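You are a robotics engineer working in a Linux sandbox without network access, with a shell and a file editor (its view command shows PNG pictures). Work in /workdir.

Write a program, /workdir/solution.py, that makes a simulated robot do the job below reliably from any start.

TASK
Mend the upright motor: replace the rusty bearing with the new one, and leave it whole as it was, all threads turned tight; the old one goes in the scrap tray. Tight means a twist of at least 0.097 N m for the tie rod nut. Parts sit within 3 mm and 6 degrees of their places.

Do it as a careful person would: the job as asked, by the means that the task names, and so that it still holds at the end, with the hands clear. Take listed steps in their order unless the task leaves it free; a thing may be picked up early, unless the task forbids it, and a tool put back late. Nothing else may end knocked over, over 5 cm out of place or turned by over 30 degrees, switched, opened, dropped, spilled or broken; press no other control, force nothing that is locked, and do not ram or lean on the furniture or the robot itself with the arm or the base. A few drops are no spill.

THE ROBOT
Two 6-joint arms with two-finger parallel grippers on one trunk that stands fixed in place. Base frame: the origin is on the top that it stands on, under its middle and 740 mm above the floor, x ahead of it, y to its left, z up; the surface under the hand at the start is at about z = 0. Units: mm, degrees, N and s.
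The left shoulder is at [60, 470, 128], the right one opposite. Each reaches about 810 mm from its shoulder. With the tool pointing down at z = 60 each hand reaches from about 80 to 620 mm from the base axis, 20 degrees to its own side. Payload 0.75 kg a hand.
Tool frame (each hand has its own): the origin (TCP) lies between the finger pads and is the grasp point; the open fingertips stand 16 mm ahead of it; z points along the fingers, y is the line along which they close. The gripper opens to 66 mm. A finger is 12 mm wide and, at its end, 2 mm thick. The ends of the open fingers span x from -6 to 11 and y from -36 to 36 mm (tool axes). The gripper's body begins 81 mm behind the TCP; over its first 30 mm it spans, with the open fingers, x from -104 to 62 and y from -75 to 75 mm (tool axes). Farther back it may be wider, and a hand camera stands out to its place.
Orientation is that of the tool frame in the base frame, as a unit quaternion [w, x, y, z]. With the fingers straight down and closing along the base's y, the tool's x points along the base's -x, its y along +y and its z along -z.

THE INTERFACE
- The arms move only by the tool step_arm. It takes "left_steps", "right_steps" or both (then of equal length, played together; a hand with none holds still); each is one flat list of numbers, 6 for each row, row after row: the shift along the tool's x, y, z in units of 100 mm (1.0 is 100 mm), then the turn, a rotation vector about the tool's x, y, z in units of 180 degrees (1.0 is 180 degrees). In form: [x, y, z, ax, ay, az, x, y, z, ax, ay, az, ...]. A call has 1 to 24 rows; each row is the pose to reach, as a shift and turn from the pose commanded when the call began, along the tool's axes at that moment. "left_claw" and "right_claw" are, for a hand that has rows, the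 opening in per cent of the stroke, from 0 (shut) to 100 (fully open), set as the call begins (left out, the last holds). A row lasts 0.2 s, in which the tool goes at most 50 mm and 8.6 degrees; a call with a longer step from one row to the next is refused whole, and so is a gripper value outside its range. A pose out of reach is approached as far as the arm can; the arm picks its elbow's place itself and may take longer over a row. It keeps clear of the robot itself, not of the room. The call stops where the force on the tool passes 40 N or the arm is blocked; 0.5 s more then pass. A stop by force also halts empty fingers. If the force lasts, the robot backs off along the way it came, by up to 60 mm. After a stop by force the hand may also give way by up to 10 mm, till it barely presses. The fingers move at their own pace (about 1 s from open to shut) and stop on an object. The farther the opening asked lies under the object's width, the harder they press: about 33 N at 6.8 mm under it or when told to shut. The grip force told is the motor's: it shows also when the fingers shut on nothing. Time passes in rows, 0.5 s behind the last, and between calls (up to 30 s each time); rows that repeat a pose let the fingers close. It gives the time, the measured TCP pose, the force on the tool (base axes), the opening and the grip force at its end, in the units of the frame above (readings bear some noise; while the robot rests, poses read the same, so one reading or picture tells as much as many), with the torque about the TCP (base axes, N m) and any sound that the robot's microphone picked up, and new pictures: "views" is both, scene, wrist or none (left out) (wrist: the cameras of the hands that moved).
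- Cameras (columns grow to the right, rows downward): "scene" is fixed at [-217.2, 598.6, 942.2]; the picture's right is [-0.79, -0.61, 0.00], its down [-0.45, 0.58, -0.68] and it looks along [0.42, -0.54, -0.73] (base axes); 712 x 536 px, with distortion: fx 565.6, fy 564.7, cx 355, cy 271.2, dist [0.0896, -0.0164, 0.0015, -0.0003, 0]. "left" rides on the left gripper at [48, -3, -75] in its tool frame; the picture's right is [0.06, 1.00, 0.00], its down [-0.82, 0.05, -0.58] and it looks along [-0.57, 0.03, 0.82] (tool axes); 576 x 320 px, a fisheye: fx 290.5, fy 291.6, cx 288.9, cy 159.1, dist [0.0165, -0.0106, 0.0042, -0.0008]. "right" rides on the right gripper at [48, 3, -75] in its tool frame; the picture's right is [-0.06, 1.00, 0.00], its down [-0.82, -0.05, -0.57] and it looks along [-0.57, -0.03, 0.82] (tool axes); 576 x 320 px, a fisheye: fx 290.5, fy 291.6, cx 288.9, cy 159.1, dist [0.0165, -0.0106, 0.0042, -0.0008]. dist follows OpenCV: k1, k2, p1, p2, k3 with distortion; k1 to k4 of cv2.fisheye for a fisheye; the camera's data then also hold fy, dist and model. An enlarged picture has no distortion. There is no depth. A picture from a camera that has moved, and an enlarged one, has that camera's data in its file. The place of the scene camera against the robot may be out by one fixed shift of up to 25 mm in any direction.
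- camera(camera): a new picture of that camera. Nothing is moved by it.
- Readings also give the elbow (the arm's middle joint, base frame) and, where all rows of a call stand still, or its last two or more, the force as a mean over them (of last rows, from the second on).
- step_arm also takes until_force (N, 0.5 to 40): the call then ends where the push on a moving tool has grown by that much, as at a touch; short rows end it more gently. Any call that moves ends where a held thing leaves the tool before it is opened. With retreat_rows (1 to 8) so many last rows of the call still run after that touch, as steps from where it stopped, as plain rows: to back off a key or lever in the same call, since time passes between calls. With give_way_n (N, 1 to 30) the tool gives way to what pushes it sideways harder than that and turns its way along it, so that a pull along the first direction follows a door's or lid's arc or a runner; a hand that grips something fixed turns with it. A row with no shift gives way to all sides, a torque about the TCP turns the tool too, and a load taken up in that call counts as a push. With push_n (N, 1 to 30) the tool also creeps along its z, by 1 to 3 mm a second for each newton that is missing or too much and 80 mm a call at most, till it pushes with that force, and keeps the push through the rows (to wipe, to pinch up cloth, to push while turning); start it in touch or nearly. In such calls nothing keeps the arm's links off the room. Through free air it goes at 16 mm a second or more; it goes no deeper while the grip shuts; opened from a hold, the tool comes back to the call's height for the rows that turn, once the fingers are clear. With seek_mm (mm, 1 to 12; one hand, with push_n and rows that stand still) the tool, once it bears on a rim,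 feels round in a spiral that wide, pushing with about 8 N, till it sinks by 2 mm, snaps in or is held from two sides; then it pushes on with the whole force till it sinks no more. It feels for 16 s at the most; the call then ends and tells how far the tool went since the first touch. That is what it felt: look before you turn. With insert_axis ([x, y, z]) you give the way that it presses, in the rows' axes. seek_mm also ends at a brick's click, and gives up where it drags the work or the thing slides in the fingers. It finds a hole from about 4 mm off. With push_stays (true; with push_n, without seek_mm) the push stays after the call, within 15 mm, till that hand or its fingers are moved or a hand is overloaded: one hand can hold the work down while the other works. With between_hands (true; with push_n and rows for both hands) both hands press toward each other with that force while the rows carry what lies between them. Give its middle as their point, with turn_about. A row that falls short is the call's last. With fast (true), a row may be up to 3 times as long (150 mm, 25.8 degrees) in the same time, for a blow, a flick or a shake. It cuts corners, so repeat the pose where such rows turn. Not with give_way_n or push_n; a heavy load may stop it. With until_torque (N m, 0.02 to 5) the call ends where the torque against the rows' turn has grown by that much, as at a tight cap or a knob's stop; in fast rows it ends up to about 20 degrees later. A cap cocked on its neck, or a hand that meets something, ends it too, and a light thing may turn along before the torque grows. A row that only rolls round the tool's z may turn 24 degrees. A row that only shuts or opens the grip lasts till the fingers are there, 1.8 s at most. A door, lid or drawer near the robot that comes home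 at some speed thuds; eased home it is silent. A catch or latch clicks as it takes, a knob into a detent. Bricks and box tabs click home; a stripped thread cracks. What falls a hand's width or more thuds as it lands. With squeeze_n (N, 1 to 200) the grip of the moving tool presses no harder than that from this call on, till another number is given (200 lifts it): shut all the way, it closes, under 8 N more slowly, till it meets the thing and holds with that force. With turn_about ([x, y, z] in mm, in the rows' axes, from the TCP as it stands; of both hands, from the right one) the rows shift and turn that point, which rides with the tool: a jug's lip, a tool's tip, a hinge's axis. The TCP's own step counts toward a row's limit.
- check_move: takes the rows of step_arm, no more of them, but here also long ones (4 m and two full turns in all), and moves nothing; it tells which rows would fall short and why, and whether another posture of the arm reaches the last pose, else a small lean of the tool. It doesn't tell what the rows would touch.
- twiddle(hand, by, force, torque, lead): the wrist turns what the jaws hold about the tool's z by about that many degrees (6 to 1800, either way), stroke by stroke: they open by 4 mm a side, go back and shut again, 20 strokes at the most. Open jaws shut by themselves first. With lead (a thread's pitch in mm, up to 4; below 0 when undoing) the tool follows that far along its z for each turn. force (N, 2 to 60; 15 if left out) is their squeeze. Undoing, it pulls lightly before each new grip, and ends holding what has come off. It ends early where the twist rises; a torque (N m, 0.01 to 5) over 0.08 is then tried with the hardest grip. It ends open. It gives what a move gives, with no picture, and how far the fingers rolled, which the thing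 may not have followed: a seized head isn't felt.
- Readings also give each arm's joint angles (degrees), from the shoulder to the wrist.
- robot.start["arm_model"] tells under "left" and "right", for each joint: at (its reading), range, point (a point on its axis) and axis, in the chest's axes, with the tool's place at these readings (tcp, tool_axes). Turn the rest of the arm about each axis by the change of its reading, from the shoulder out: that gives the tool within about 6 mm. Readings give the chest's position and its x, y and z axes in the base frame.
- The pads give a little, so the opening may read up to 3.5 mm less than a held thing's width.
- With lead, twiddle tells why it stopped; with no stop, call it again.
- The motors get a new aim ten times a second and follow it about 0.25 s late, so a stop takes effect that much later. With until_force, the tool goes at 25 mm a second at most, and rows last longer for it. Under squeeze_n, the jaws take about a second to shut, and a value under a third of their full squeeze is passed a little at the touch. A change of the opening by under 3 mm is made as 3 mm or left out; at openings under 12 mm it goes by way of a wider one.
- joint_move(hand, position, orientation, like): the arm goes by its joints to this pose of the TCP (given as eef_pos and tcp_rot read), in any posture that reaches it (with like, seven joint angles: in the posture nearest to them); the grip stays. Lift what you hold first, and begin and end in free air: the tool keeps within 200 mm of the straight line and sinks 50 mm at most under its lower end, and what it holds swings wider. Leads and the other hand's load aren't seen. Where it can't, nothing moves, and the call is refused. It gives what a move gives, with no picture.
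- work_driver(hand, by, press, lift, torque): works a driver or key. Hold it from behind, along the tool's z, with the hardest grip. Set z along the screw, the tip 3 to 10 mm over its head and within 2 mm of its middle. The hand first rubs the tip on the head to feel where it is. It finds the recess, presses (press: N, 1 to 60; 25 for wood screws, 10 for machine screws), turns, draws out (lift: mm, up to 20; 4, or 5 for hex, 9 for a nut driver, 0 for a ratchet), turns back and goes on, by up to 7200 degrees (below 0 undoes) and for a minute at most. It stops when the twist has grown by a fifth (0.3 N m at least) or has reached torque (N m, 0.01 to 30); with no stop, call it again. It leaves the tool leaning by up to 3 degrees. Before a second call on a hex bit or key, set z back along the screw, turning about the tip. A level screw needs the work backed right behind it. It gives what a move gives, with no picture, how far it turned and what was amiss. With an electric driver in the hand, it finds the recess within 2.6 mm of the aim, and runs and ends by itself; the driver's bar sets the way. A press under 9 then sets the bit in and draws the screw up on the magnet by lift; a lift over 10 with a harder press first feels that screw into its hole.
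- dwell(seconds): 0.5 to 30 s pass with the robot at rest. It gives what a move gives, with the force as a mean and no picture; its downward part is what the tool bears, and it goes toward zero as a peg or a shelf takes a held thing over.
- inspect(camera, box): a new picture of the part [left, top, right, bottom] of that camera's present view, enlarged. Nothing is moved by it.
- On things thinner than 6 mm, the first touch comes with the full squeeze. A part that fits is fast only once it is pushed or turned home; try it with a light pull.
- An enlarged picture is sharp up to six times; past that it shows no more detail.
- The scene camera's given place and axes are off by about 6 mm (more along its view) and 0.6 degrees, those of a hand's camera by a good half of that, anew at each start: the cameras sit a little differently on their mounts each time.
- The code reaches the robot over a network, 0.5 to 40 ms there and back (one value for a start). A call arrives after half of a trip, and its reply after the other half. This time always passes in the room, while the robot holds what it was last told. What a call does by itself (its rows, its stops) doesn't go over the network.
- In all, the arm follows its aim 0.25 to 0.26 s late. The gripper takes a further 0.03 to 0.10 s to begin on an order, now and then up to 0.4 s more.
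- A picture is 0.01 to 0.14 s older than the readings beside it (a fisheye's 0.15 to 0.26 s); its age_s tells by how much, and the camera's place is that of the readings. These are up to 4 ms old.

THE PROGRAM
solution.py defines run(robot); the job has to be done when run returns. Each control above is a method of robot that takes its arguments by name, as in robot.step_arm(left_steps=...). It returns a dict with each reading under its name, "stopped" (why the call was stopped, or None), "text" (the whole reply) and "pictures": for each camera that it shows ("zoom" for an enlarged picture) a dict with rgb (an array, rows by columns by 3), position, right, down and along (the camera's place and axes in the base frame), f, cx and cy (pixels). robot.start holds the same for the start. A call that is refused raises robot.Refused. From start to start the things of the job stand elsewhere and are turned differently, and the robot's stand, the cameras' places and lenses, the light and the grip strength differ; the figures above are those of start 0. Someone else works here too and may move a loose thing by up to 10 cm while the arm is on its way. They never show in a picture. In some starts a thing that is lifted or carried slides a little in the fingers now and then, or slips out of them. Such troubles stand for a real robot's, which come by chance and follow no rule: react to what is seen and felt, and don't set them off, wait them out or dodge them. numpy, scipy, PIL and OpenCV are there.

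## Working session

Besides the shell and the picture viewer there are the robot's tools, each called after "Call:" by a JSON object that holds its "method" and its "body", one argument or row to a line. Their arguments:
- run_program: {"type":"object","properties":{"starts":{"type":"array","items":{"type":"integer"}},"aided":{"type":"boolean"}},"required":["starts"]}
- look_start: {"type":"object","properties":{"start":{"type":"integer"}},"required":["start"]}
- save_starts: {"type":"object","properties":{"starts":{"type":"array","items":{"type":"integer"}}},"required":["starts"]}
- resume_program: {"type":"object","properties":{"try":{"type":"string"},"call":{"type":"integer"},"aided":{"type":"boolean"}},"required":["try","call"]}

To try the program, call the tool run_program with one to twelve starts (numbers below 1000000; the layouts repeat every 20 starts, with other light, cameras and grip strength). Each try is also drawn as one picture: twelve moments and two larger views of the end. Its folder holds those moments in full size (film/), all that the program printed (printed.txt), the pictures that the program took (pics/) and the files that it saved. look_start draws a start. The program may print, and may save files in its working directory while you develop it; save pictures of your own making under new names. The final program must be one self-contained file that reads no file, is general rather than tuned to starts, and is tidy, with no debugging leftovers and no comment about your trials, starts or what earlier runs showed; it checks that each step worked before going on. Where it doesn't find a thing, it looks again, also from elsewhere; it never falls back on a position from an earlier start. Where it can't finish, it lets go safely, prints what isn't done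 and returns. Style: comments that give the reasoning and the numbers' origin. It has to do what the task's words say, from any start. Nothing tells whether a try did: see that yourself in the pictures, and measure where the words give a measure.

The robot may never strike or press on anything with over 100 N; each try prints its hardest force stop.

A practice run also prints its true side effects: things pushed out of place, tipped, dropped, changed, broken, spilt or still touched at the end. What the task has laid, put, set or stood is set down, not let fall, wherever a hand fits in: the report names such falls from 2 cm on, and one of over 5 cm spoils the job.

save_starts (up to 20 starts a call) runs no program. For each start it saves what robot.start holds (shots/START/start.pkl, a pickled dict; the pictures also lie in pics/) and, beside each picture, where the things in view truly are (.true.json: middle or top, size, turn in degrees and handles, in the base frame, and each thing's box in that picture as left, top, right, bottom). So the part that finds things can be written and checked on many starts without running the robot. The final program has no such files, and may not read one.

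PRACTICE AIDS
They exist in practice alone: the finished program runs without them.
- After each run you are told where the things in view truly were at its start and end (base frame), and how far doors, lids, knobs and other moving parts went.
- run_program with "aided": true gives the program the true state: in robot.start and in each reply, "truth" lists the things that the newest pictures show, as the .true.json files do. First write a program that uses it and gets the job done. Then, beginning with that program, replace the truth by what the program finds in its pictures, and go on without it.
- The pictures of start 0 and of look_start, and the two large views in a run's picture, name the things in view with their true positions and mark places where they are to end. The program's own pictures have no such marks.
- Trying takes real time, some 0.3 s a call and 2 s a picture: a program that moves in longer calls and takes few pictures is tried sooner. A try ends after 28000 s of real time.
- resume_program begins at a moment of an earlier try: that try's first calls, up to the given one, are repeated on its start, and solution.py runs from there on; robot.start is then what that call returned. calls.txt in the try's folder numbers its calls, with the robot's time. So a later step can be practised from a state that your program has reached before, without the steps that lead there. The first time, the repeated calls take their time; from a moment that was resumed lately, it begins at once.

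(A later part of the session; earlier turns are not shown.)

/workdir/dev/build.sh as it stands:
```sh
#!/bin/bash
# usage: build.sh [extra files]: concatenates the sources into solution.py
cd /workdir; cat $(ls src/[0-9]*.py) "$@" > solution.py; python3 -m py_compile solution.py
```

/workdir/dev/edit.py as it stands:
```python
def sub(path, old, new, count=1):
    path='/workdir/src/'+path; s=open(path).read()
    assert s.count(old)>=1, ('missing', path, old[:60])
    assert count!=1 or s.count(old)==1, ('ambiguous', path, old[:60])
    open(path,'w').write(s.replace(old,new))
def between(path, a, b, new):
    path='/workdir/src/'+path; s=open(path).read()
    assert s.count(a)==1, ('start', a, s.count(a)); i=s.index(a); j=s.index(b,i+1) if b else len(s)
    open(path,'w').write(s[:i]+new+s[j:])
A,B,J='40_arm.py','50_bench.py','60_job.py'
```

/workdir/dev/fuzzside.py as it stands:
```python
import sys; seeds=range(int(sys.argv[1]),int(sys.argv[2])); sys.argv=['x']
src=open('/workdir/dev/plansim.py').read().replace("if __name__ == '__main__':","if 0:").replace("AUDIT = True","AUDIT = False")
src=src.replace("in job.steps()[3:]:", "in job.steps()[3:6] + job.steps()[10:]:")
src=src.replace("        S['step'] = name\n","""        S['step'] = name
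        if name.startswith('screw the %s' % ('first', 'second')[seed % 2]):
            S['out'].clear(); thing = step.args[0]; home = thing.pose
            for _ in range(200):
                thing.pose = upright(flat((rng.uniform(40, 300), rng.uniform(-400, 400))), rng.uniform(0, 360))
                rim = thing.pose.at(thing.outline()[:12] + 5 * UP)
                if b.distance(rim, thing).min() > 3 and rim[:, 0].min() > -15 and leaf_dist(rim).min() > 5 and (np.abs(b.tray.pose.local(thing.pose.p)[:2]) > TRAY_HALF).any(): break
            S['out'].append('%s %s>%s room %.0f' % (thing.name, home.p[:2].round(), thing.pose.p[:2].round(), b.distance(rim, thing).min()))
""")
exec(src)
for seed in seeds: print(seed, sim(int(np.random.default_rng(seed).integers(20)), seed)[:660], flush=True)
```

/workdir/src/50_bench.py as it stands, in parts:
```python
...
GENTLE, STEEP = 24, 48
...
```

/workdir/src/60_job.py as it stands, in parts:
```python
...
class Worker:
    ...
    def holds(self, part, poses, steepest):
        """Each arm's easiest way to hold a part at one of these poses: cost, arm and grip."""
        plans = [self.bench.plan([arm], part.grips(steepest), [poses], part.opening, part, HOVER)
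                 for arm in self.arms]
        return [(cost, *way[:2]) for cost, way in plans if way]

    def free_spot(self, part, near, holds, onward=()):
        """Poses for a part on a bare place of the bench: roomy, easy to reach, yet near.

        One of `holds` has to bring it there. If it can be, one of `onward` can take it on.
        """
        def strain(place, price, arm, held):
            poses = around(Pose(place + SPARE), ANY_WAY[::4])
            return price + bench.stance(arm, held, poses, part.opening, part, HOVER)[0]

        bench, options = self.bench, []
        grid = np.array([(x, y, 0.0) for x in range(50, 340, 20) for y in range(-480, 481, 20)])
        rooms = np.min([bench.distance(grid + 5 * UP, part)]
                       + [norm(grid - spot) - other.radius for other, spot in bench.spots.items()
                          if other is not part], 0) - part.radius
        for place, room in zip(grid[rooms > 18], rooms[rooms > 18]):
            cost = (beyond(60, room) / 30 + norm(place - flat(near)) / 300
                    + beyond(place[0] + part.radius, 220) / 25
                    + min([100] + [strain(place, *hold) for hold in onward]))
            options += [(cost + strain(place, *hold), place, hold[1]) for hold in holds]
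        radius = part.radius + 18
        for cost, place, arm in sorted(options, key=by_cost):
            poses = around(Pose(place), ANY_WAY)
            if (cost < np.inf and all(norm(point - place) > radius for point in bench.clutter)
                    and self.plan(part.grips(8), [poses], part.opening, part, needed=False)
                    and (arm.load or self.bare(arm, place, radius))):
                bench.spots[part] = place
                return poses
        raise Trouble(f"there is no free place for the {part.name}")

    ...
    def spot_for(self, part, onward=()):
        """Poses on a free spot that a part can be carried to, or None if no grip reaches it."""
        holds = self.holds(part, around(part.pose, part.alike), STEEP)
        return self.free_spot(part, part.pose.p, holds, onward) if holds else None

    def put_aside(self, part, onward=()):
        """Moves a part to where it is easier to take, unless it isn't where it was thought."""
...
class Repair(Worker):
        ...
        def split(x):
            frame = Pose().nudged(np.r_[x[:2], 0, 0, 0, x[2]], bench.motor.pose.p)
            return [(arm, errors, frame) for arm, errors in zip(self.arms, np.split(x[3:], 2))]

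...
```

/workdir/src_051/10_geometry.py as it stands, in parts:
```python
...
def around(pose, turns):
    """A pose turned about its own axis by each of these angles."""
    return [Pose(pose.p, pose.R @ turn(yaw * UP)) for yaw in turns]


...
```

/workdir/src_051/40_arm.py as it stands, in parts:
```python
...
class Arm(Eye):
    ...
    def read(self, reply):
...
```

```bash
cd /workdir; python3 - <<'E'
exec(open('/workdir/dev/edit.py').read())
sub(J, '''        holds = self.holds(part, around(part.pose, part.alike), STEEP)
        return''', '''        holds = self.holds(part, around(part.pose, part.alike), STEEP)
        if any(a[1] is b[1] for a, b in product(holds, onward)):
            onward = ()  # it needn't change hands, and another grip is always at hand
        return''')
sub(J, "onward = ()  # it needn't change hands, and another grip is always at hand", "onward = ()  # it needn't change hands, so any roomy spot will do")
sub(J, "One of `holds` has to bring it there. If it can be, one of `onward` can take it on.", "One of `holds` has to bring it there, and one of `onward` should be able to take it on.")
E
dev/build.sh; (OMP_NUM_THREADS=1 timeout 280 python3 dev/plansim.py 5 0 1 4 19 9 > /tmp/ps2.txt 2>&1 &); OMP_NUM_THREADS=1 timeout 280 python3 dev/fuzzside.py 2030 2045 > /tmp/fs0.txt 2>&1; cat /tmp/ps2.txt | sed -E 's/body.*cpu/cpu/; s/end:.*rus:/rus:/' | cut -c1-300; cat /tmp/fs0.txt | sed -E 's/body.*cpu/cpu/' | cut -c1-330
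```

```text
 0 ok cpu25 | rus:r16/1.1 new:- new:l0/0.0 new:r16/0.7 new:- new:r40/4.1 bare[  90 -280] new:r40/4.3 new:r16/0.7 new:l0/0.0 end:l0/0.1 fir:l0/0.0 fir:l0/0.0 sec:l0/0.2 sec:l0/0.0
 1 ok cpu28 | rus:r4/0.4 new:- new:r0/0.0 new:l16/0.7 new:r32/5.4 new:- bare[  90 -280] new:r32/7.5 new:r4/0.2 new:r0/0.0 end:l20/1.8 fir:l4/0.2 fir:l0/0.2 sec:r4/0.4 sec:r0/0.0
 4 ok cpu34 | rus:r12/0.8 new:- new:l8/0.2 new:r12/0.4 new:- new:r40/3.1 bare[  70 -280] new:r40/5.9 new:r12/0.5 new:l8/0.2 end:l8/0.3 fir:l4/0.2 fir:l1/0.8 sec:r8/0.7 sec:r4/7.6
19 ok cpu27 | rus:r16/1.2 new:- new:l0/0.0 new:r16/0.7 new:- new:r28/1.8 bare[ 110 -180] new:r28/1.8 new:r16/0.7 new:l0/0.0 end:l0/0.1 fir:l4/0.1 fir:l0/0.0 sec:l4/0.4 sec:l0/0.0
 9 ok cpu26 | rus:r16/1.0 new:- new:l0/0.0 new:r16/0.7 new:- new:r36/4.9 bare[  90 -220] new:r36/5.3 new:r16/0.7 new:l0/0.0 end:l0/0.1 fir:l0/0.2 fir:l0/0.0 sec:l4/0.4 sec:l0/0.0
2030  1 ok cpu12 | first nut [210.  60.]>[153. 238.] room 131 fir:l8/0.5 fir:r0/0.3 sec:r4/0.1 sec:r0/0.0
2031 12 ok cpu20 | second nut [230. 200.]>[ 71. -87.] room 14 sec:- sec:l4/0.1 sec:r4/0.1 sec:- sec:r28/2.9 bare[ 130 -220] sec:r28/3.0 sec:r4/0.2 sec:r0/0.2
2032  7 ok cpu24 | first nut [170. 260.]>[ 152. -275.] room 41 fir:- fir:l0/0.0 fir:- fir:- fir:r0/0.0 bare[250 -60] fir:r4/0.3 fir:l4/0.6 fir:l0/0.0 sec:l4/0.1 sec:l0/0.0
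2033 18 ok cpu13 | second nut [250. -60.]>[ 280. -260.] room 54 sec:r12/3.4 sec:r0/0.2
2034  9 ok cpu13 | first nut [230. 360.]>[191. 309.] room 45 fir:l0/0.0 fir:l0/0.0 sec:l4/0.4 sec:l0/0.0
2035  6 ok cpu13 | second nut [230. 360.]>[214. 226.] room 44 sec:l12/0.5 sec:l0/0.0
2036  3 ok cpu18 | first nut [210. -80.]>[133. 217.] room 72 fir:l4/0.4 fir:l0/0.4 sec:r20/1.3 sec:r8/28.9
2037 16 ok cpu14 | second nut [210. 320.]>[ 184. -161.] room 8 sec:r8/7.3 sec:l0/0.3
2038 19 ok cpu22 | first nut [210. -60.]>[ 129. -263.] room 64 fir:- fir:l0/0.0 fir:- fir:- fir:r0/0.0 bare[210 -60] fir:r0/0.0 fir:l4/0.4 fir:l0/0.0 sec:l0/0.2 sec:l0/0.0
2039 17 ok cpu23 | second nut [210. -20.]>[ 85. -34.] room 21 sec:- sec:l8/0.3 sec:r12/0.5 sec:- sec:r32/5.8 bare[  90 -220] sec:r32/6.0 sec:r12/0.6 sec:l6/16.7
2040 12 ok cpu15 | first nut [230. 360.]>[  97. -203.] room 57 fir:r20/7.5 fir:l0/0.3 sec:l4/0.3 sec:l0/0.1
2041 10 ok cpu12 | second nut [210. 320.]>[ 117. -291.] room 68 sec:r4/0.4 sec:r0/0.0
2042 14 ok cpu26 | first nut [230. 360.]>[108. -13.] room 14 fir:- fir:l0/0.0 fir:- fir:- fir:r28/3.6 bare[330 -40] fir:r28/12.9 fir:l16/9.3 fir:l0/0.0 sec:l4/0.4 sec:l0/0.0
2043  8 ok cpu14 | second nut [230. -40.]>[ 58. 223.] room 67 sec:l20/1.0 sec:l0/0.0
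```

```bash
cd /workdir; pkill -f fuzz; dev/build.sh; awk 'length>100 {print FILENAME": "FNR}' solution.py; python3 -m pyflakes solution.py 2>&1 | head; grep -nE "truth|open\(|pickle|imwrite" solution.py; wc -l solution.py; rm -rf src_052; cp -r src src_052
```

```text
python3.13: No module named pyflakes
1965 solution.py
```

Call:
{"method": "run_program", "body": {
  "starts": [80,81,82,83,85,86,87,88,90,91,92,104]
}}

```text
start 80: the program ran to its end; ended at 1016 s after 753 calls; force stops 1, the hardest at 45 N; side effects: none; picture: runs/052_start80/film.png
truly, at the start (base frame, mm): ribbed end shield middle [200.0, 100.0, 139.0], turned -90.0 degrees; new bearing middle [27.0, -95.0, 6.0], turned -101.0 degrees; tie rod nut middle [200.0, 168.0, 142.0], turned -90.0 degrees; tie rod nut middle [200.0, 32.0, 142.0], turned -90.0 degrees; scrap tray top [213.0, -157.0, 4.0], turned -52.0 degrees; scrap tray middle [213.0, -157.0, 16.0], turned -52.0 degrees; leaflet middle [567.0, 304.0, 133.0], turned -88.0 degrees
truly, at the end (base frame, mm): ribbed end shield middle [200.0, 100.0, 139.0], turned -90.0 degrees; tie rod nut middle [200.0, 168.0, 141.0], turned -20.0 degrees; tie rod nut middle [200.0, 32.0, 141.0], turned -18.0 degrees; rusty bearing middle [213.0, -154.0, 10.0], turned -123.0 degrees; scrap tray top [213.0, -157.0, 4.0], turned -52.0 degrees; leaflet middle [567.0, 304.0, 133.0], turned -88.0 degrees; scrap tray middle [213.0, -157.0, 16.0], turned -52.0 degrees
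While trying to put the rusty bearing in the scrap tray: the right arm was stopped: stopped in row 12 (right hand): the held thing left the tool; the commanded pose is now the measured one.
The motor is mended.

start 81: the program ran to its end; ended at 1040 s after 785 calls; force stops 1, the hardest at 46 N; side effects: none; picture: runs/052_start81/film.png
truly, at the start (base frame, mm): ribbed end shield middle [200.0, -100.0, 139.0], turned -90.0 degrees; new bearing middle [52.0, -149.0, 6.0], turned -102.0 degrees; tie rod nut middle [200.0, -32.0, 142.0], turned -90.0 degrees; tie rod nut middle [200.0, -168.0, 142.0], turned -90.0 degrees; scrap tray top [222.0, -324.0, 4.0], turned -5.0 degrees; scrap tray middle [222.0, -324.0, 16.0], turned -5.0 degrees; leaflet middle [460.0, 180.0, 133.0], turned -104.0 degrees
truly, at the end (base frame, mm): ribbed end shield middle [200.0, -100.0, 139.0], turned -90.0 degrees; tie rod nut middle [200.0, -32.0, 141.0], turned -115.0 degrees; tie rod nut middle [200.0, -168.0, 141.0], turned -16.0 degrees; rusty bearing middle [223.0, -325.0, 10.0], turned -126.0 degrees; scrap tray top [222.0, -323.0, 4.0], turned -5.0 degrees; scrap tray middle [222.0, -323.0, 16.0], turned -5.0 degrees; leaflet middle [460.0, 180.0, 133.0], turned -104.0 degrees
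The motor is mended.

start 82: the program ran to its end; ended at 1124 s after 782 calls; force stops 1, the hardest at 44 N; side effects: none; picture: runs/052_start82/film.png
truly, at the start (base frame, mm): ribbed end shield middle [200.0, 100.0, 139.0], turned -90.0 degrees; new bearing middle [82.0, 72.0, 6.0], turned 79.0 degrees; tie rod nut middle [200.0, 168.0, 142.0], turned -90.0 degrees; tie rod nut middle [200.0, 32.0, 142.0], turned -90.0 degrees; scrap tray top [251.0, -85.0, 4.0], turned -165.0 degrees; leaflet middle [510.0, 430.0, 133.0], turned -90.0 degrees
truly, at the end (base frame, mm): ribbed end shield middle [200.0, 100.0, 139.0], turned -90.0 degrees; tie rod nut middle [200.0, 168.0, 141.0], turned -33.0 degrees; tie rod nut middle [200.0, 32.0, 141.0], turned -31.0 degrees; rusty bearing middle [249.0, -84.0, 10.0], turned 173.0 degrees; scrap tray top [251.0, -85.0, 4.0], turned -165.0 degrees; leaflet middle [510.0, 430.0, 133.0], turned -90.0 degrees
The motor is mended.

start 83: the program ran to its end; ended at 1000 s after 726 calls; force stops 1, the hardest at 40 N; side effects: none; picture: runs/052_start83/film.png
truly, at the start (base frame, mm): ribbed end shield middle [150.0, 50.0, 139.0], turned -90.0 degrees; new bearing middle [132.0, -89.0, 6.0], turned -54.0 degrees; tie rod nut middle [150.0, 118.0, 142.0], turned -90.0 degrees; tie rod nut middle [150.0, -18.0, 142.0], turned -90.0 degrees; scrap tray top [200.0, -250.0, 4.0], turned -90.0 degrees; scrap tray middle [200.0, -250.0, 16.0], turned -90.0 degrees; leaflet middle [481.0, 256.0, 133.0], turned -93.0 degrees
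truly, at the end (base frame, mm): ribbed end shield middle [150.0, 50.0, 139.0], turned -90.0 degrees; tie rod nut middle [150.0, 118.0, 141.0], turned -76.0 degrees; tie rod nut middle [150.0, -18.0, 141.0], turned 45.0 degrees; rusty bearing middle [201.0, -249.0, 10.0], turned 75.0 degrees; scrap tray top [200.0, -250.0, 4.0], turned -90.0 degrees; leaflet middle [481.0, 256.0, 133.0], turned -93.0 degrees; scrap tray middle [200.0, -250.0, 16.0], turned -90.0 degrees
The motor is mended.

start 85: the program ran to its end; ended at 995 s after 759 calls; force stops 1, the hardest at 46 N; side effects: none; picture: runs/052_start85/film.png
truly, at the start (base frame, mm): ribbed end shield middle [200.0, 100.0, 139.0], turned -90.0 degrees; new bearing middle [293.0, -49.0, 6.0], turned 24.0 degrees; tie rod nut middle [200.0, 168.0, 142.0], turned -90.0 degrees; tie rod nut middle [200.0, 32.0, 142.0], turned -90.0 degrees; scrap tray top [153.0, -210.0, 4.0], turned -174.0 degrees; leaflet middle [515.0, 328.0, 133.0], turned -104.0 degrees; scrap tray middle [153.0, -210.0, 16.0], turned -174.0 degrees
truly, at the end (base frame, mm): ribbed end shield middle [200.0, 100.0, 139.0], turned -90.0 degrees; tie rod nut middle [200.0, 168.0, 141.0], turned -33.0 degrees; tie rod nut middle [200.0, 32.0, 141.0], turned -65.0 degrees; rusty bearing middle [153.0, -210.0, 10.0], turned 66.0 degrees; scrap tray top [153.0, -210.0, 4.0], turned -174.0 degrees; leaflet middle [515.0, 328.0, 133.0], turned -104.0 degrees; scrap tray middle [153.0, -210.0, 16.0], turned -174.0 degrees
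The motor is mended.

start 86: the program ran to its end; ended at 981 s after 759 calls; force stops 1, the hardest at 45 N; side effects: none; picture: runs/052_start86/film.png
truly, at the start (base frame, mm): ribbed end shield middle [200.0, 100.0, 139.0], turned -90.0 degrees; new bearing middle [221.0, -35.0, 6.0], turned 42.0 degrees; tie rod nut middle [200.0, 168.0, 142.0], turned -90.0 degrees; tie rod nut middle [200.0, 32.0, 142.0], turned -90.0 degrees; scrap tray top [250.0, -200.0, 4.0], turned -90.0 degrees; leaflet middle [479.0, 272.0, 133.0], turned -104.0 degrees; scrap tray middle [250.0, -200.0, 16.0], turned -90.0 degrees
truly, at the end (base frame, mm): ribbed end shield middle [200.0, 100.0, 139.0], turned -90.0 degrees; tie rod nut middle [200.0, 168.0, 141.0], turned 29.0 degrees; tie rod nut middle [200.0, 32.0, 141.0], turned -15.0 degrees; rusty bearing middle [251.0, -200.0, 10.0], turned 153.0 degrees; scrap tray top [250.0, -200.0, 4.0], turned -90.0 degrees; leaflet middle [479.0, 272.0, 133.0], turned -104.0 degrees; scrap tray middle [250.0, -200.0, 16.0], turned -90.0 degrees
The motor is mended.

start 87: the program ran to its end; ended at 1017 s after 760 calls; force stops 1, the hardest at 44 N; side effects: none; picture: runs/052_start87/film.png
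truly, at the start (base frame, mm): ribbed end shield middle [200.0, 100.0, 139.0], turned -90.0 degrees; new bearing middle [133.0, -52.0, 6.0], turned 50.0 degrees; tie rod nut middle [200.0, 168.0, 142.0], turned -90.0 degrees; tie rod nut middle [200.0, 32.0, 142.0], turned -90.0 degrees; scrap tray top [250.0, -200.0, 4.0], turned -90.0 degrees; scrap tray middle [250.0, -200.0, 16.0], turned -90.0 degrees; leaflet middle [439.0, 403.0, 133.0], turned -77.0 degrees
truly, at the end (base frame, mm): ribbed end shield middle [200.0, 100.0, 139.0], turned -90.0 degrees; tie rod nut middle [200.0, 168.0, 141.0], turned -16.0 degrees; tie rod nut middle [200.0, 32.0, 141.0], turned -31.0 degrees; rusty bearing middle [250.0, -200.0, 10.0], turned 165.0 degrees; scrap tray top [250.0, -200.0, 4.0], turned -90.0 degrees; leaflet middle [439.0, 403.0, 133.0], turned -77.0 degrees; scrap tray middle [250.0, -200.0, 16.0], turned -90.0 degrees
The motor is mended.

start 88: the program ran to its end; ended at 988 s after 750 calls; force stops 1, the hardest at 45 N; side effects: none; picture: runs/052_start88/film.png
truly, at the start (base frame, mm): ribbed end shield middle [200.0, 100.0, 139.0], turned -90.0 degrees; new bearing middle [69.0, -78.0, 6.0], turned -169.0 degrees; tie rod nut middle [200.0, 168.0, 142.0], turned -90.0 degrees; tie rod nut middle [200.0, 32.0, 142.0], turned -90.0 degrees; scrap tray top [219.0, -143.0, 4.0], turned -97.0 degrees; scrap tray middle [219.0, -143.0, 16.0], turned -97.0 degrees; leaflet middle [444.0, 422.0, 133.0], turned -76.0 degrees
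truly, at the end (base frame, mm): ribbed end shield middle [200.0, 100.0, 139.0], turned -90.0 degrees; tie rod nut middle [200.0, 168.0, 141.0], turned -18.0 degrees; tie rod nut middle [200.0, 32.0, 141.0], turned -15.0 degrees; rusty bearing middle [218.0, -142.0, 10.0], turned 128.0 degrees; scrap tray top [219.0, -143.0, 4.0], turned -97.0 degrees; leaflet middle [444.0, 422.0, 133.0], turned -76.0 degrees; scrap tray middle [219.0, -143.0, 16.0], turned -97.0 degrees
The motor is mended.

start 90: the program ran to its end; ended at 1026 s after 786 calls; force stops 1, the hardest at 45 N; side effects: none; picture: runs/052_start90/film.png
truly, at the start (base frame, mm): ribbed end shield middle [200.0, 100.0, 139.0], turned -90.0 degrees; new bearing middle [215.0, -53.0, 6.0], turned -170.0 degrees; tie rod nut middle [200.0, 168.0, 142.0], turned -90.0 degrees; tie rod nut middle [200.0, 32.0, 142.0], turned -90.0 degrees; scrap tray top [250.0, -200.0, 4.0], turned -90.0 degrees; scrap tray middle [250.0, -200.0, 16.0], turned -90.0 degrees; leaflet middle [457.0, 277.0, 133.0], turned -100.0 degrees
truly, at the end (base frame, mm): ribbed end shield middle [200.0, 100.0, 139.0], turned -90.0 degrees; tie rod nut middle [200.0, 168.0, 141.0], turned 103.0 degrees; tie rod nut middle [200.0, 32.0, 141.0], turned -17.0 degrees; rusty bearing middle [252.0, -199.0, 10.0], turned 146.0 degrees; scrap tray top [251.0, -199.0, 4.0], turned -90.0 degrees; leaflet middle [457.0, 277.0, 133.0], turned -100.0 degrees; scrap tray middle [251.0, -199.0, 16.0], turned -90.0 degrees
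While trying to put the rusty bearing in the scrap tray: the rusty bearing has slipped from the fingers.
The motor is mended.

start 91: the program ran to its end; ended at 972 s after 753 calls; force stops 0; side effects: none; picture: runs/052_start91/film.png
truly, at the start (base frame, mm): ribbed end shield middle [200.0, 0.0, 139.0], turned -90.0 degrees; new bearing middle [33.0, -255.0, 6.0], turned 133.0 degrees; tie rod nut middle [200.0, 68.0, 142.0], turned -90.0 degrees; tie rod nut middle [200.0, -68.0, 142.0], turned -90.0 degrees; scrap tray top [208.0, -206.0, 4.0], turned 103.0 degrees; scrap tray middle [208.0, -206.0, 16.0], turned 103.0 degrees; leaflet middle [485.0, 229.0, 133.0], turned -85.0 degrees
truly, at the end (base frame, mm): ribbed end shield middle [200.0, 0.0, 139.0], turned -90.0 degrees; tie rod nut middle [200.0, 68.0, 141.0], turned -16.0 degrees; tie rod nut middle [200.0, -68.0, 141.0], turned -16.0 degrees; rusty bearing middle [208.0, -207.0, 10.0], turned -88.0 degrees; scrap tray top [208.0, -206.0, 4.0], turned 103.0 degrees; leaflet middle [485.0, 229.0, 133.0], turned -85.0 degrees; scrap tray middle [208.0, -206.0, 16.0], turned 103.0 degrees
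The motor is mended.

start 92: the program ran to its end; ended at 954 s after 724 calls; force stops 1, the hardest at 44 N; side effects: none; picture: runs/052_start92/film.png
truly, at the start (base frame, mm): ribbed end shield middle [200.0, 50.0, 139.0], turned -90.0 degrees; new bearing middle [88.0, -122.0, 6.0], turned -111.0 degrees; tie rod nut middle [200.0, 118.0, 142.0], turned -90.0 degrees; tie rod nut middle [200.0, -18.0, 142.0], turned -90.0 degrees; scrap tray top [248.0, -126.0, 4.0], turned 62.0 degrees; scrap tray middle [248.0, -126.0, 16.0], turned 62.0 degrees; leaflet middle [501.0, 328.0, 133.0], turned -85.0 degrees
truly, at the end (base frame, mm): ribbed end shield middle [200.0, 50.0, 139.0], turned -90.0 degrees; tie rod nut middle [200.0, 118.0, 141.0], turned 101.0 degrees; tie rod nut middle [200.0, -18.0, 141.0], turned -32.0 degrees; rusty bearing middle [248.0, -124.0, 10.0], turned 122.0 degrees; scrap tray top [248.0, -126.0, 4.0], turned 62.0 degrees; leaflet middle [501.0, 328.0, 133.0], turned -85.0 degrees; scrap tray middle [248.0, -126.0, 16.0], turned 62.0 degrees
The motor is mended.

start 104: the program ran to its end; ended at 1014 s after 756 calls; force stops 1, the hardest at 42 N; side effects: none; picture: runs/052_start104/film.png
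truly, at the start (base frame, mm): ribbed end shield middle [150.0, 50.0, 139.0], turned -90.0 degrees; new bearing middle [3.0, -141.0, 6.0], turned -80.0 degrees; tie rod nut middle [150.0, 118.0, 142.0], turned -90.0 degrees; tie rod nut middle [150.0, -18.0, 142.0], turned -90.0 degrees; scrap tray top [200.0, -250.0, 4.0], turned -90.0 degrees; scrap tray middle [200.0, -250.0, 16.0], turned -90.0 degrees; leaflet middle [411.0, 279.0, 133.0], turned -103.0 degrees
truly, at the end (base frame, mm): ribbed end shield middle [150.0, 50.0, 139.0], turned -90.0 degrees; tie rod nut middle [150.0, 118.0, 141.0], turned -21.0 degrees; tie rod nut middle [150.0, -18.0, 141.0], turned -14.0 degrees; rusty bearing middle [201.0, -249.0, 10.0], turned 15.0 degrees; scrap tray top [200.0, -250.0, 4.0], turned -90.0 degrees; leaflet middle [411.0, 279.0, 133.0], turned -103.0 degrees; scrap tray middle [200.0, -250.0, 16.0], turned -90.0 degrees
The motor is mended.
```

```bash
cd /workdir; cat > dev/lastshaft.py <<'E'
import sys, cv2, numpy as np, glob
tiles=[]
for d in sorted(glob.glob(sys.argv[1]+'_start*'), key=lambda s:int(s.split('start')[-1])):
    best=None
    for f in sorted(glob.glob(d+'/pics/*_zoom.png'), key=lambda s:int(s.split('/')[-1].split('_')[0])):
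        im=cv2.imread(f).astype(int); h,w=im.shape[:2]
        orange=((im[...,2]>1.5*im[...,1])&(im[...,1]>1.5*im[...,0])&(im[...,2]>110)).mean()
        blue=((im[...,0]>1.3*im[...,2])).mean()
        if orange>0.004 and blue>0.02: best=f
    im=cv2.imread(best); s=min(400/im.shape[1],400/im.shape[0]); im=cv2.resize(im,None,fx=s,fy=s,interpolation=cv2.INTER_AREA)
    t=np.zeros((400,400,3),np.uint8); t[:im.shape[0],:im.shape[1]]=im
    cv2.putText(t,d.split('_')[-1]+' '+best.split('/')[-1],(4,16),0,0.55,(0,255,255),2); tiles.append(t)
while len(tiles)%4: tiles.append(np.zeros((400,400,3),np.uint8))
cv2.imwrite(sys.argv[2],np.vstack([np.hstack(tiles[i:i+4]) for i in range(0,len(tiles),4)]))
E
python3 dev/lastshaft.py runs/052 /tmp/shaft52.png
```

```text
(no output)
```

View /tmp/shaft52.png

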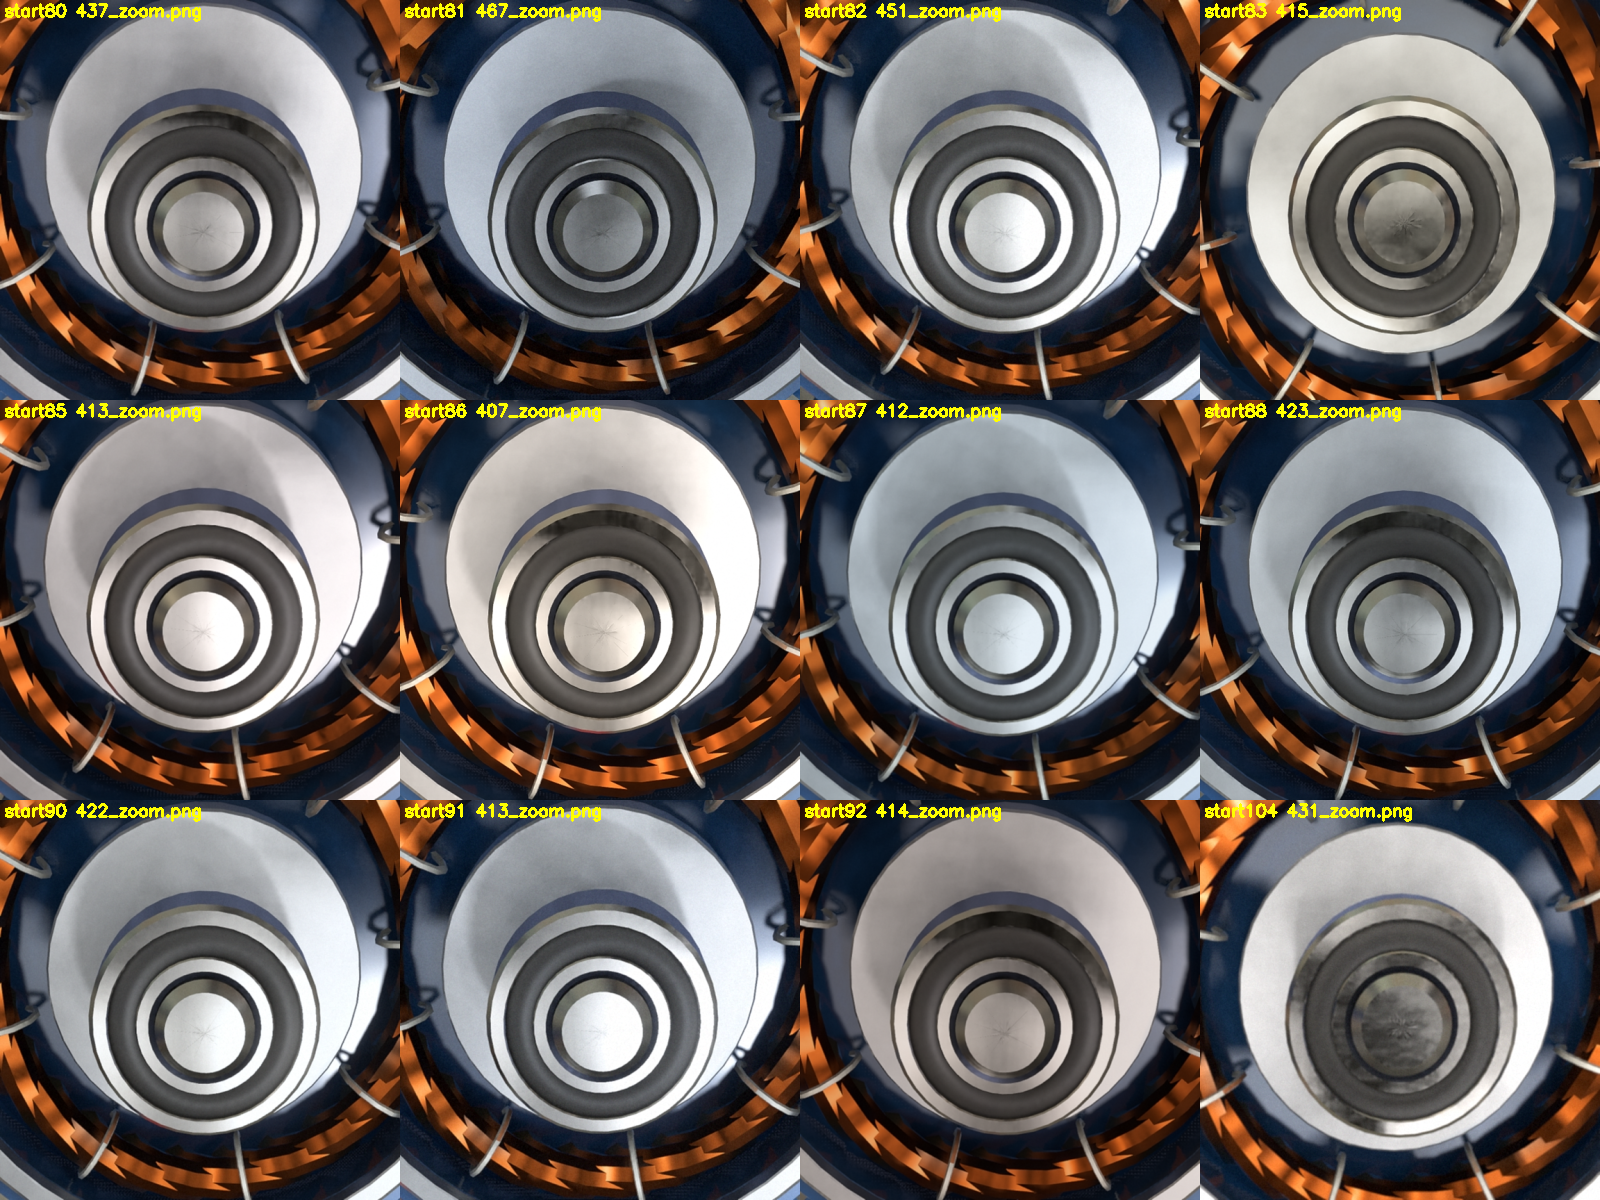

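View /workdir/runs/052_start80/film.png

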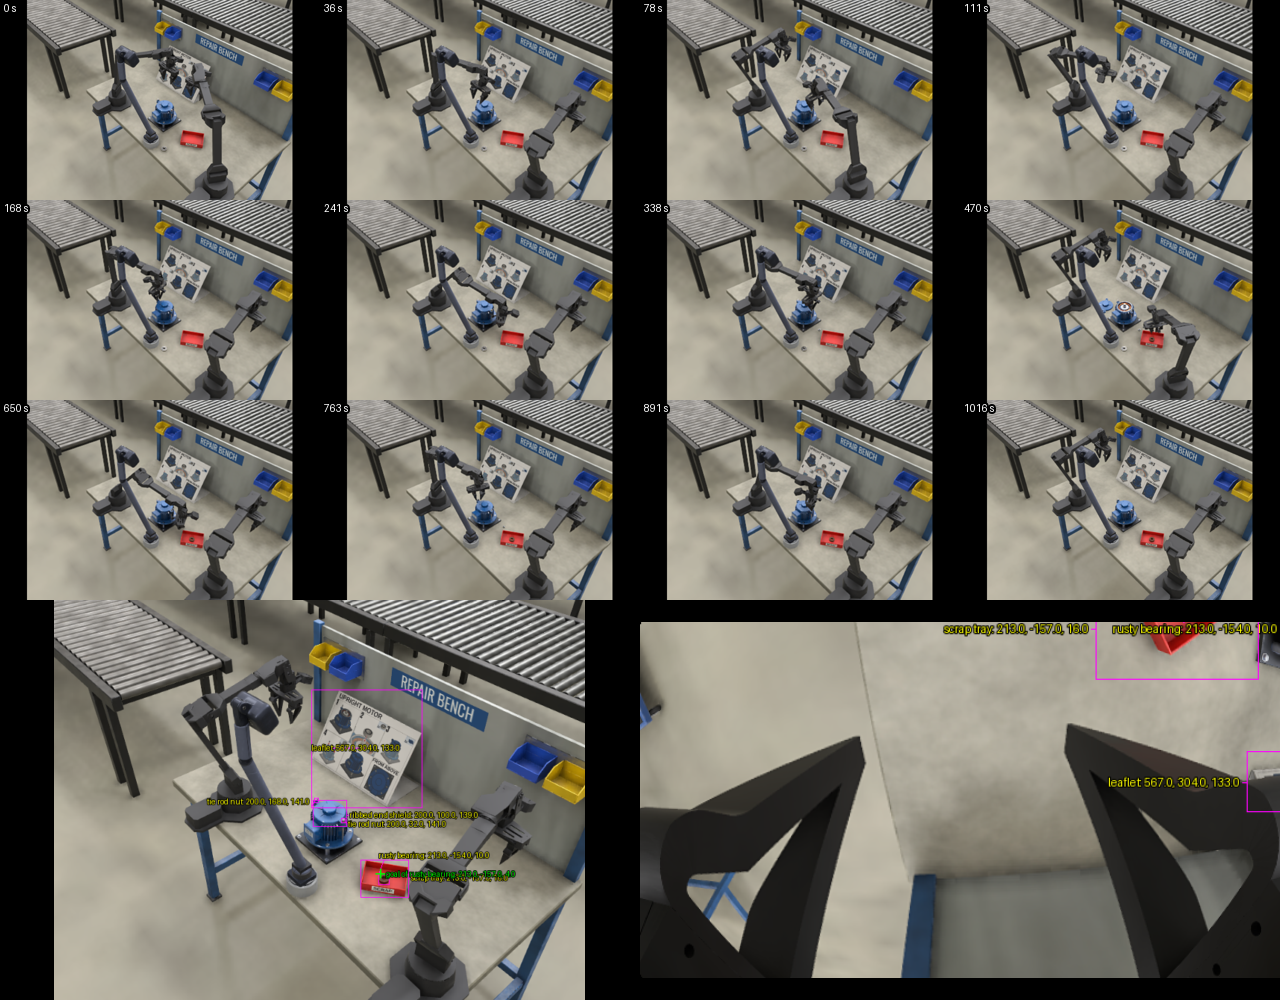

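```bash
cd /workdir && ls -la solution.py && wc -l solution.py && diff -r src src_052 && echo same_src; ls runs | tail -20; ls runs/052_start80; grep -n -i -E "truth|open\(|pickle|\.save|imwrite|start [0-9]|run [0-9]|trial" solution.py | head -20; for f in runs/052_start80/*.py; do cmp $f solution.py && echo "identical to $f"; done
```

```text
-rw-r--r-- 1 agent agent 93481 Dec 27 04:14 solution.py
1965 solution.py
same_src
050_start13
050_start4
051_start0
051_start1
051_start11
051_start13
051_start17
051_start4
052_start104
052_start80
052_start81
052_start82
052_start83
052_start85
052_start86
052_start87
052_start88
052_start90
052_start91
052_start92
calls.txt
film
film.png
pics
printed.txt
solution.py
identical to runs/052_start80/solution.py
```

Call:
{"method": "run_program", "body": {
  "starts": [93,94,95,96,97,98,99,109],
  "aided": false
}}

```text
start 93: the program ran to its end; ended at 954 s after 731 calls; force stops 1, the hardest at 44 N; side effects: none; picture: runs/053_start93/film.png
truly, at the start (base frame, mm): ribbed end shield middle [200.0, 50.0, 139.0], turned -90.0 degrees; new bearing middle [181.0, -298.0, 6.0], turned 75.0 degrees; tie rod nut middle [200.0, 118.0, 142.0], turned -90.0 degrees; tie rod nut middle [200.0, -18.0, 142.0], turned -90.0 degrees; scrap tray top [226.0, -150.0, 4.0], turned 116.0 degrees; scrap tray middle [226.0, -150.0, 16.0], turned 116.0 degrees; leaflet middle [531.0, 356.0, 133.0], turned -103.0 degrees
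truly, at the end (base frame, mm): ribbed end shield middle [200.0, 50.0, 139.0], turned -90.0 degrees; tie rod nut middle [200.0, 118.0, 141.0], turned -17.0 degrees; tie rod nut middle [200.0, -18.0, 141.0], turned -30.0 degrees; rusty bearing middle [226.0, -153.0, 10.0], turned 176.0 degrees; scrap tray top [226.0, -150.0, 4.0], turned 116.0 degrees; leaflet middle [531.0, 356.0, 133.0], turned -103.0 degrees; scrap tray middle [226.0, -150.0, 16.0], turned 116.0 degrees
The motor is mended.

start 94: the program ran to its end; ended at 1076 s after 818 calls; force stops 1, the hardest at 45 N; side effects: none; picture: runs/053_start94/film.png
truly, at the start (base frame, mm): ribbed end shield middle [200.0, 100.0, 139.0], turned -90.0 degrees; new bearing middle [84.0, -43.0, 6.0], turned -103.0 degrees; tie rod nut middle [200.0, 168.0, 142.0], turned -90.0 degrees; tie rod nut middle [200.0, 32.0, 142.0], turned -90.0 degrees; scrap tray top [244.0, -107.0, 4.0], turned -74.0 degrees; scrap tray middle [244.0, -107.0, 16.0], turned -74.0 degrees; leaflet middle [388.0, 444.0, 133.0], turned -72.0 degrees
truly, at the end (base frame, mm): ribbed end shield middle [200.0, 100.0, 139.0], turned -90.0 degrees; tie rod nut middle [200.0, 168.0, 141.0], turned -91.0 degrees; tie rod nut middle [200.0, 32.0, 141.0], turned -47.0 degrees; rusty bearing middle [244.0, -106.0, 10.0], turned 151.0 degrees; scrap tray top [244.0, -107.0, 4.0], turned -74.0 degrees; leaflet middle [388.0, 444.0, 133.0], turned -72.0 degrees; scrap tray middle [244.0, -107.0, 16.0], turned -74.0 degrees
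The motor is mended.

start 95: the program ran to its end; ended at 1006 s after 758 calls; force stops 1, the hardest at 45 N; side effects: none; picture: runs/053_start95/film.png
truly, at the start (base frame, mm): ribbed end shield middle [200.0, 100.0, 139.0], turned -90.0 degrees; new bearing middle [91.0, -134.0, 6.0], turned 117.0 degrees; tie rod nut middle [200.0, 168.0, 142.0], turned -90.0 degrees; tie rod nut middle [200.0, 32.0, 142.0], turned -90.0 degrees; scrap tray top [250.0, -200.0, 4.0], turned -90.0 degrees; scrap tray middle [250.0, -200.0, 16.0], turned -90.0 degrees; leaflet middle [411.0, 497.0, 133.0], turned -72.0 degrees
truly, at the end (base frame, mm): ribbed end shield middle [200.0, 100.0, 139.0], turned -90.0 degrees; tie rod nut middle [200.0, 168.0, 141.0], turned -20.0 degrees; tie rod nut middle [200.0, 32.0, 141.0], turned -25.0 degrees; rusty bearing middle [251.0, -198.0, 10.0], turned 165.0 degrees; scrap tray top [251.0, -199.0, 4.0], turned -90.0 degrees; leaflet middle [411.0, 497.0, 133.0], turned -72.0 degrees; scrap tray middle [251.0, -199.0, 16.0], turned -90.0 degrees
The motor is mended.

start 96: the program ran to its end; ended at 987 s after 753 calls; force stops 1, the hardest at 45 N; side effects: none; picture: runs/053_start96/film.png
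truly, at the start (base frame, mm): ribbed end shield middle [200.0, 100.0, 139.0], turned -90.0 degrees; new bearing middle [165.0, -87.0, 6.0], turned 82.0 degrees; tie rod nut middle [200.0, 168.0, 142.0], turned -90.0 degrees; tie rod nut middle [200.0, 32.0, 142.0], turned -90.0 degrees; scrap tray top [250.0, -200.0, 4.0], turned -90.0 degrees; leaflet middle [460.0, 245.0, 133.0], turned -86.0 degrees; scrap tray middle [250.0, -200.0, 16.0], turned -90.0 degrees
truly, at the end (base frame, mm): ribbed end shield middle [200.0, 100.0, 139.0], turned -90.0 degrees; tie rod nut middle [200.0, 168.0, 141.0], turned -19.0 degrees; tie rod nut middle [200.0, 32.0, 141.0], turned -16.0 degrees; rusty bearing middle [251.0, -199.0, 10.0], turned 164.0 degrees; scrap tray top [250.0, -200.0, 4.0], turned -90.0 degrees; leaflet middle [460.0, 245.0, 133.0], turned -86.0 degrees; scrap tray middle [250.0, -200.0, 16.0], turned -90.0 degrees
The motor is mended.

start 97: the program ran to its end; ended at 1031 s after 762 calls; force stops 1, the hardest at 42 N; side effects: none; picture: runs/053_start97/film.png
truly, at the start (base frame, mm): ribbed end shield middle [150.0, 100.0, 139.0], turned -90.0 degrees; new bearing middle [112.0, -71.0, 6.0], turned 71.0 degrees; tie rod nut middle [150.0, 168.0, 142.0], turned -90.0 degrees; tie rod nut middle [150.0, 32.0, 142.0], turned -90.0 degrees; scrap tray top [200.0, -200.0, 4.0], turned -90.0 degrees; scrap tray middle [200.0, -200.0, 16.0], turned -90.0 degrees; leaflet middle [447.0, 373.0, 133.0], turned -85.0 degrees
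truly, at the end (base frame, mm): ribbed end shield middle [150.0, 100.0, 139.0], turned -90.0 degrees; tie rod nut middle [150.0, 168.0, 141.0], turned -47.0 degrees; tie rod nut middle [150.0, 32.0, 141.0], turned 46.0 degrees; rusty bearing middle [201.0, -200.0, 10.0], turned 165.0 degrees; scrap tray top [200.0, -200.0, 4.0], turned -90.0 degrees; leaflet middle [447.0, 373.0, 133.0], turned -85.0 degrees; scrap tray middle [200.0, -200.0, 16.0], turned -90.0 degrees
The motor is mended.

start 98: the program ran to its end; ended at 1066 s after 805 calls; force stops 1, the hardest at 47 N; side effects: none; picture: runs/053_start98/film.png
truly, at the start (base frame, mm): ribbed end shield middle [200.0, 100.0, 139.0], turned -90.0 degrees; new bearing middle [155.0, -3.0, 6.0], turned -133.0 degrees; tie rod nut middle [200.0, 168.0, 142.0], turned -90.0 degrees; tie rod nut middle [200.0, 32.0, 142.0], turned -90.0 degrees; scrap tray top [181.0, -163.0, 4.0], turned -172.0 degrees; leaflet middle [526.0, 256.0, 133.0], turned -89.0 degrees; scrap tray middle [181.0, -163.0, 16.0], turned -172.0 degrees
truly, at the end (base frame, mm): ribbed end shield middle [200.0, 100.0, 139.0], turned -90.0 degrees; tie rod nut middle [200.0, 168.0, 141.0], turned 100.0 degrees; tie rod nut middle [200.0, 32.0, 141.0], turned -14.0 degrees; rusty bearing middle [181.0, -163.0, 10.0], turned 53.0 degrees; scrap tray top [181.0, -163.0, 4.0], turned -171.0 degrees; leaflet middle [526.0, 256.0, 133.0], turned -89.0 degrees; scrap tray middle [181.0, -163.0, 16.0], turned -171.0 degrees
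While trying to screw the first nut tight: the fingers have missed the first nut.
The motor is mended.

start 99: the program ran to its end; ended at 989 s after 756 calls; force stops 1, the hardest at 46 N; side effects: none; picture: runs/053_start99/film.png
truly, at the start (base frame, mm): ribbed end shield middle [200.0, 100.0, 139.0], turned -90.0 degrees; new bearing middle [21.0, -180.0, 6.0], turned -48.0 degrees; tie rod nut middle [200.0, 168.0, 142.0], turned -90.0 degrees; tie rod nut middle [200.0, 32.0, 142.0], turned -90.0 degrees; scrap tray top [250.0, -200.0, 4.0], turned -90.0 degrees; scrap tray middle [250.0, -200.0, 16.0], turned -90.0 degrees; leaflet middle [492.0, 343.0, 133.0], turned -93.0 degrees
truly, at the end (base frame, mm): ribbed end shield middle [200.0, 100.0, 139.0], turned -90.0 degrees; tie rod nut middle [200.0, 168.0, 141.0], turned 27.0 degrees; tie rod nut middle [200.0, 32.0, 141.0], turned -18.0 degrees; rusty bearing middle [252.0, -199.0, 10.0], turned 165.0 degrees; scrap tray top [250.0, -200.0, 4.0], turned -90.0 degrees; leaflet middle [492.0, 343.0, 133.0], turned -93.0 degrees; scrap tray middle [250.0, -200.0, 16.0], turned -90.0 degrees
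The motor is mended.

start 109: the program ran to its end; ended at 1198 s after 889 calls; force stops 1, the hardest at 43 N; side effects: none; picture: runs/053_start109/film.png
truly, at the start (base frame, mm): ribbed end shield middle [200.0, 100.0, 139.0], turned -90.0 degrees; new bearing middle [15.0, -113.0, 6.0], turned -19.0 degrees; tie rod nut middle [200.0, 168.0, 142.0], turned -90.0 degrees; tie rod nut middle [200.0, 32.0, 142.0], turned -90.0 degrees; scrap tray top [225.0, -129.0, 4.0], turned 70.0 degrees; scrap tray middle [225.0, -129.0, 16.0], turned 70.0 degrees; leaflet middle [393.0, 489.0, 133.0], turned -95.0 degrees
truly, at the end (base frame, mm): ribbed end shield middle [200.0, 100.0, 139.0], turned -90.0 degrees; tie rod nut middle [200.0, 168.0, 141.0], turned -20.0 degrees; tie rod nut middle [200.0, 32.0, 141.0], turned -17.0 degrees; rusty bearing middle [222.0, -133.0, 10.0], turned 130.0 degrees; scrap tray top [222.0, -134.0, 4.0], turned 70.0 degrees; leaflet middle [393.0, 489.0, 133.0], turned -95.0 degrees; scrap tray middle [222.0, -134.0, 16.0], turned 70.0 degrees
While trying to put the new bearing on: the right arm was stopped: stopped in row 13 (right hand): the held thing left the tool; the commanded pose is now the measured one.
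While trying to put the new bearing on: the right arm was stopped: stopped in row 5 (right hand): the held thing left the tool; the commanded pose is now the measured one.
The motor is mended.
```

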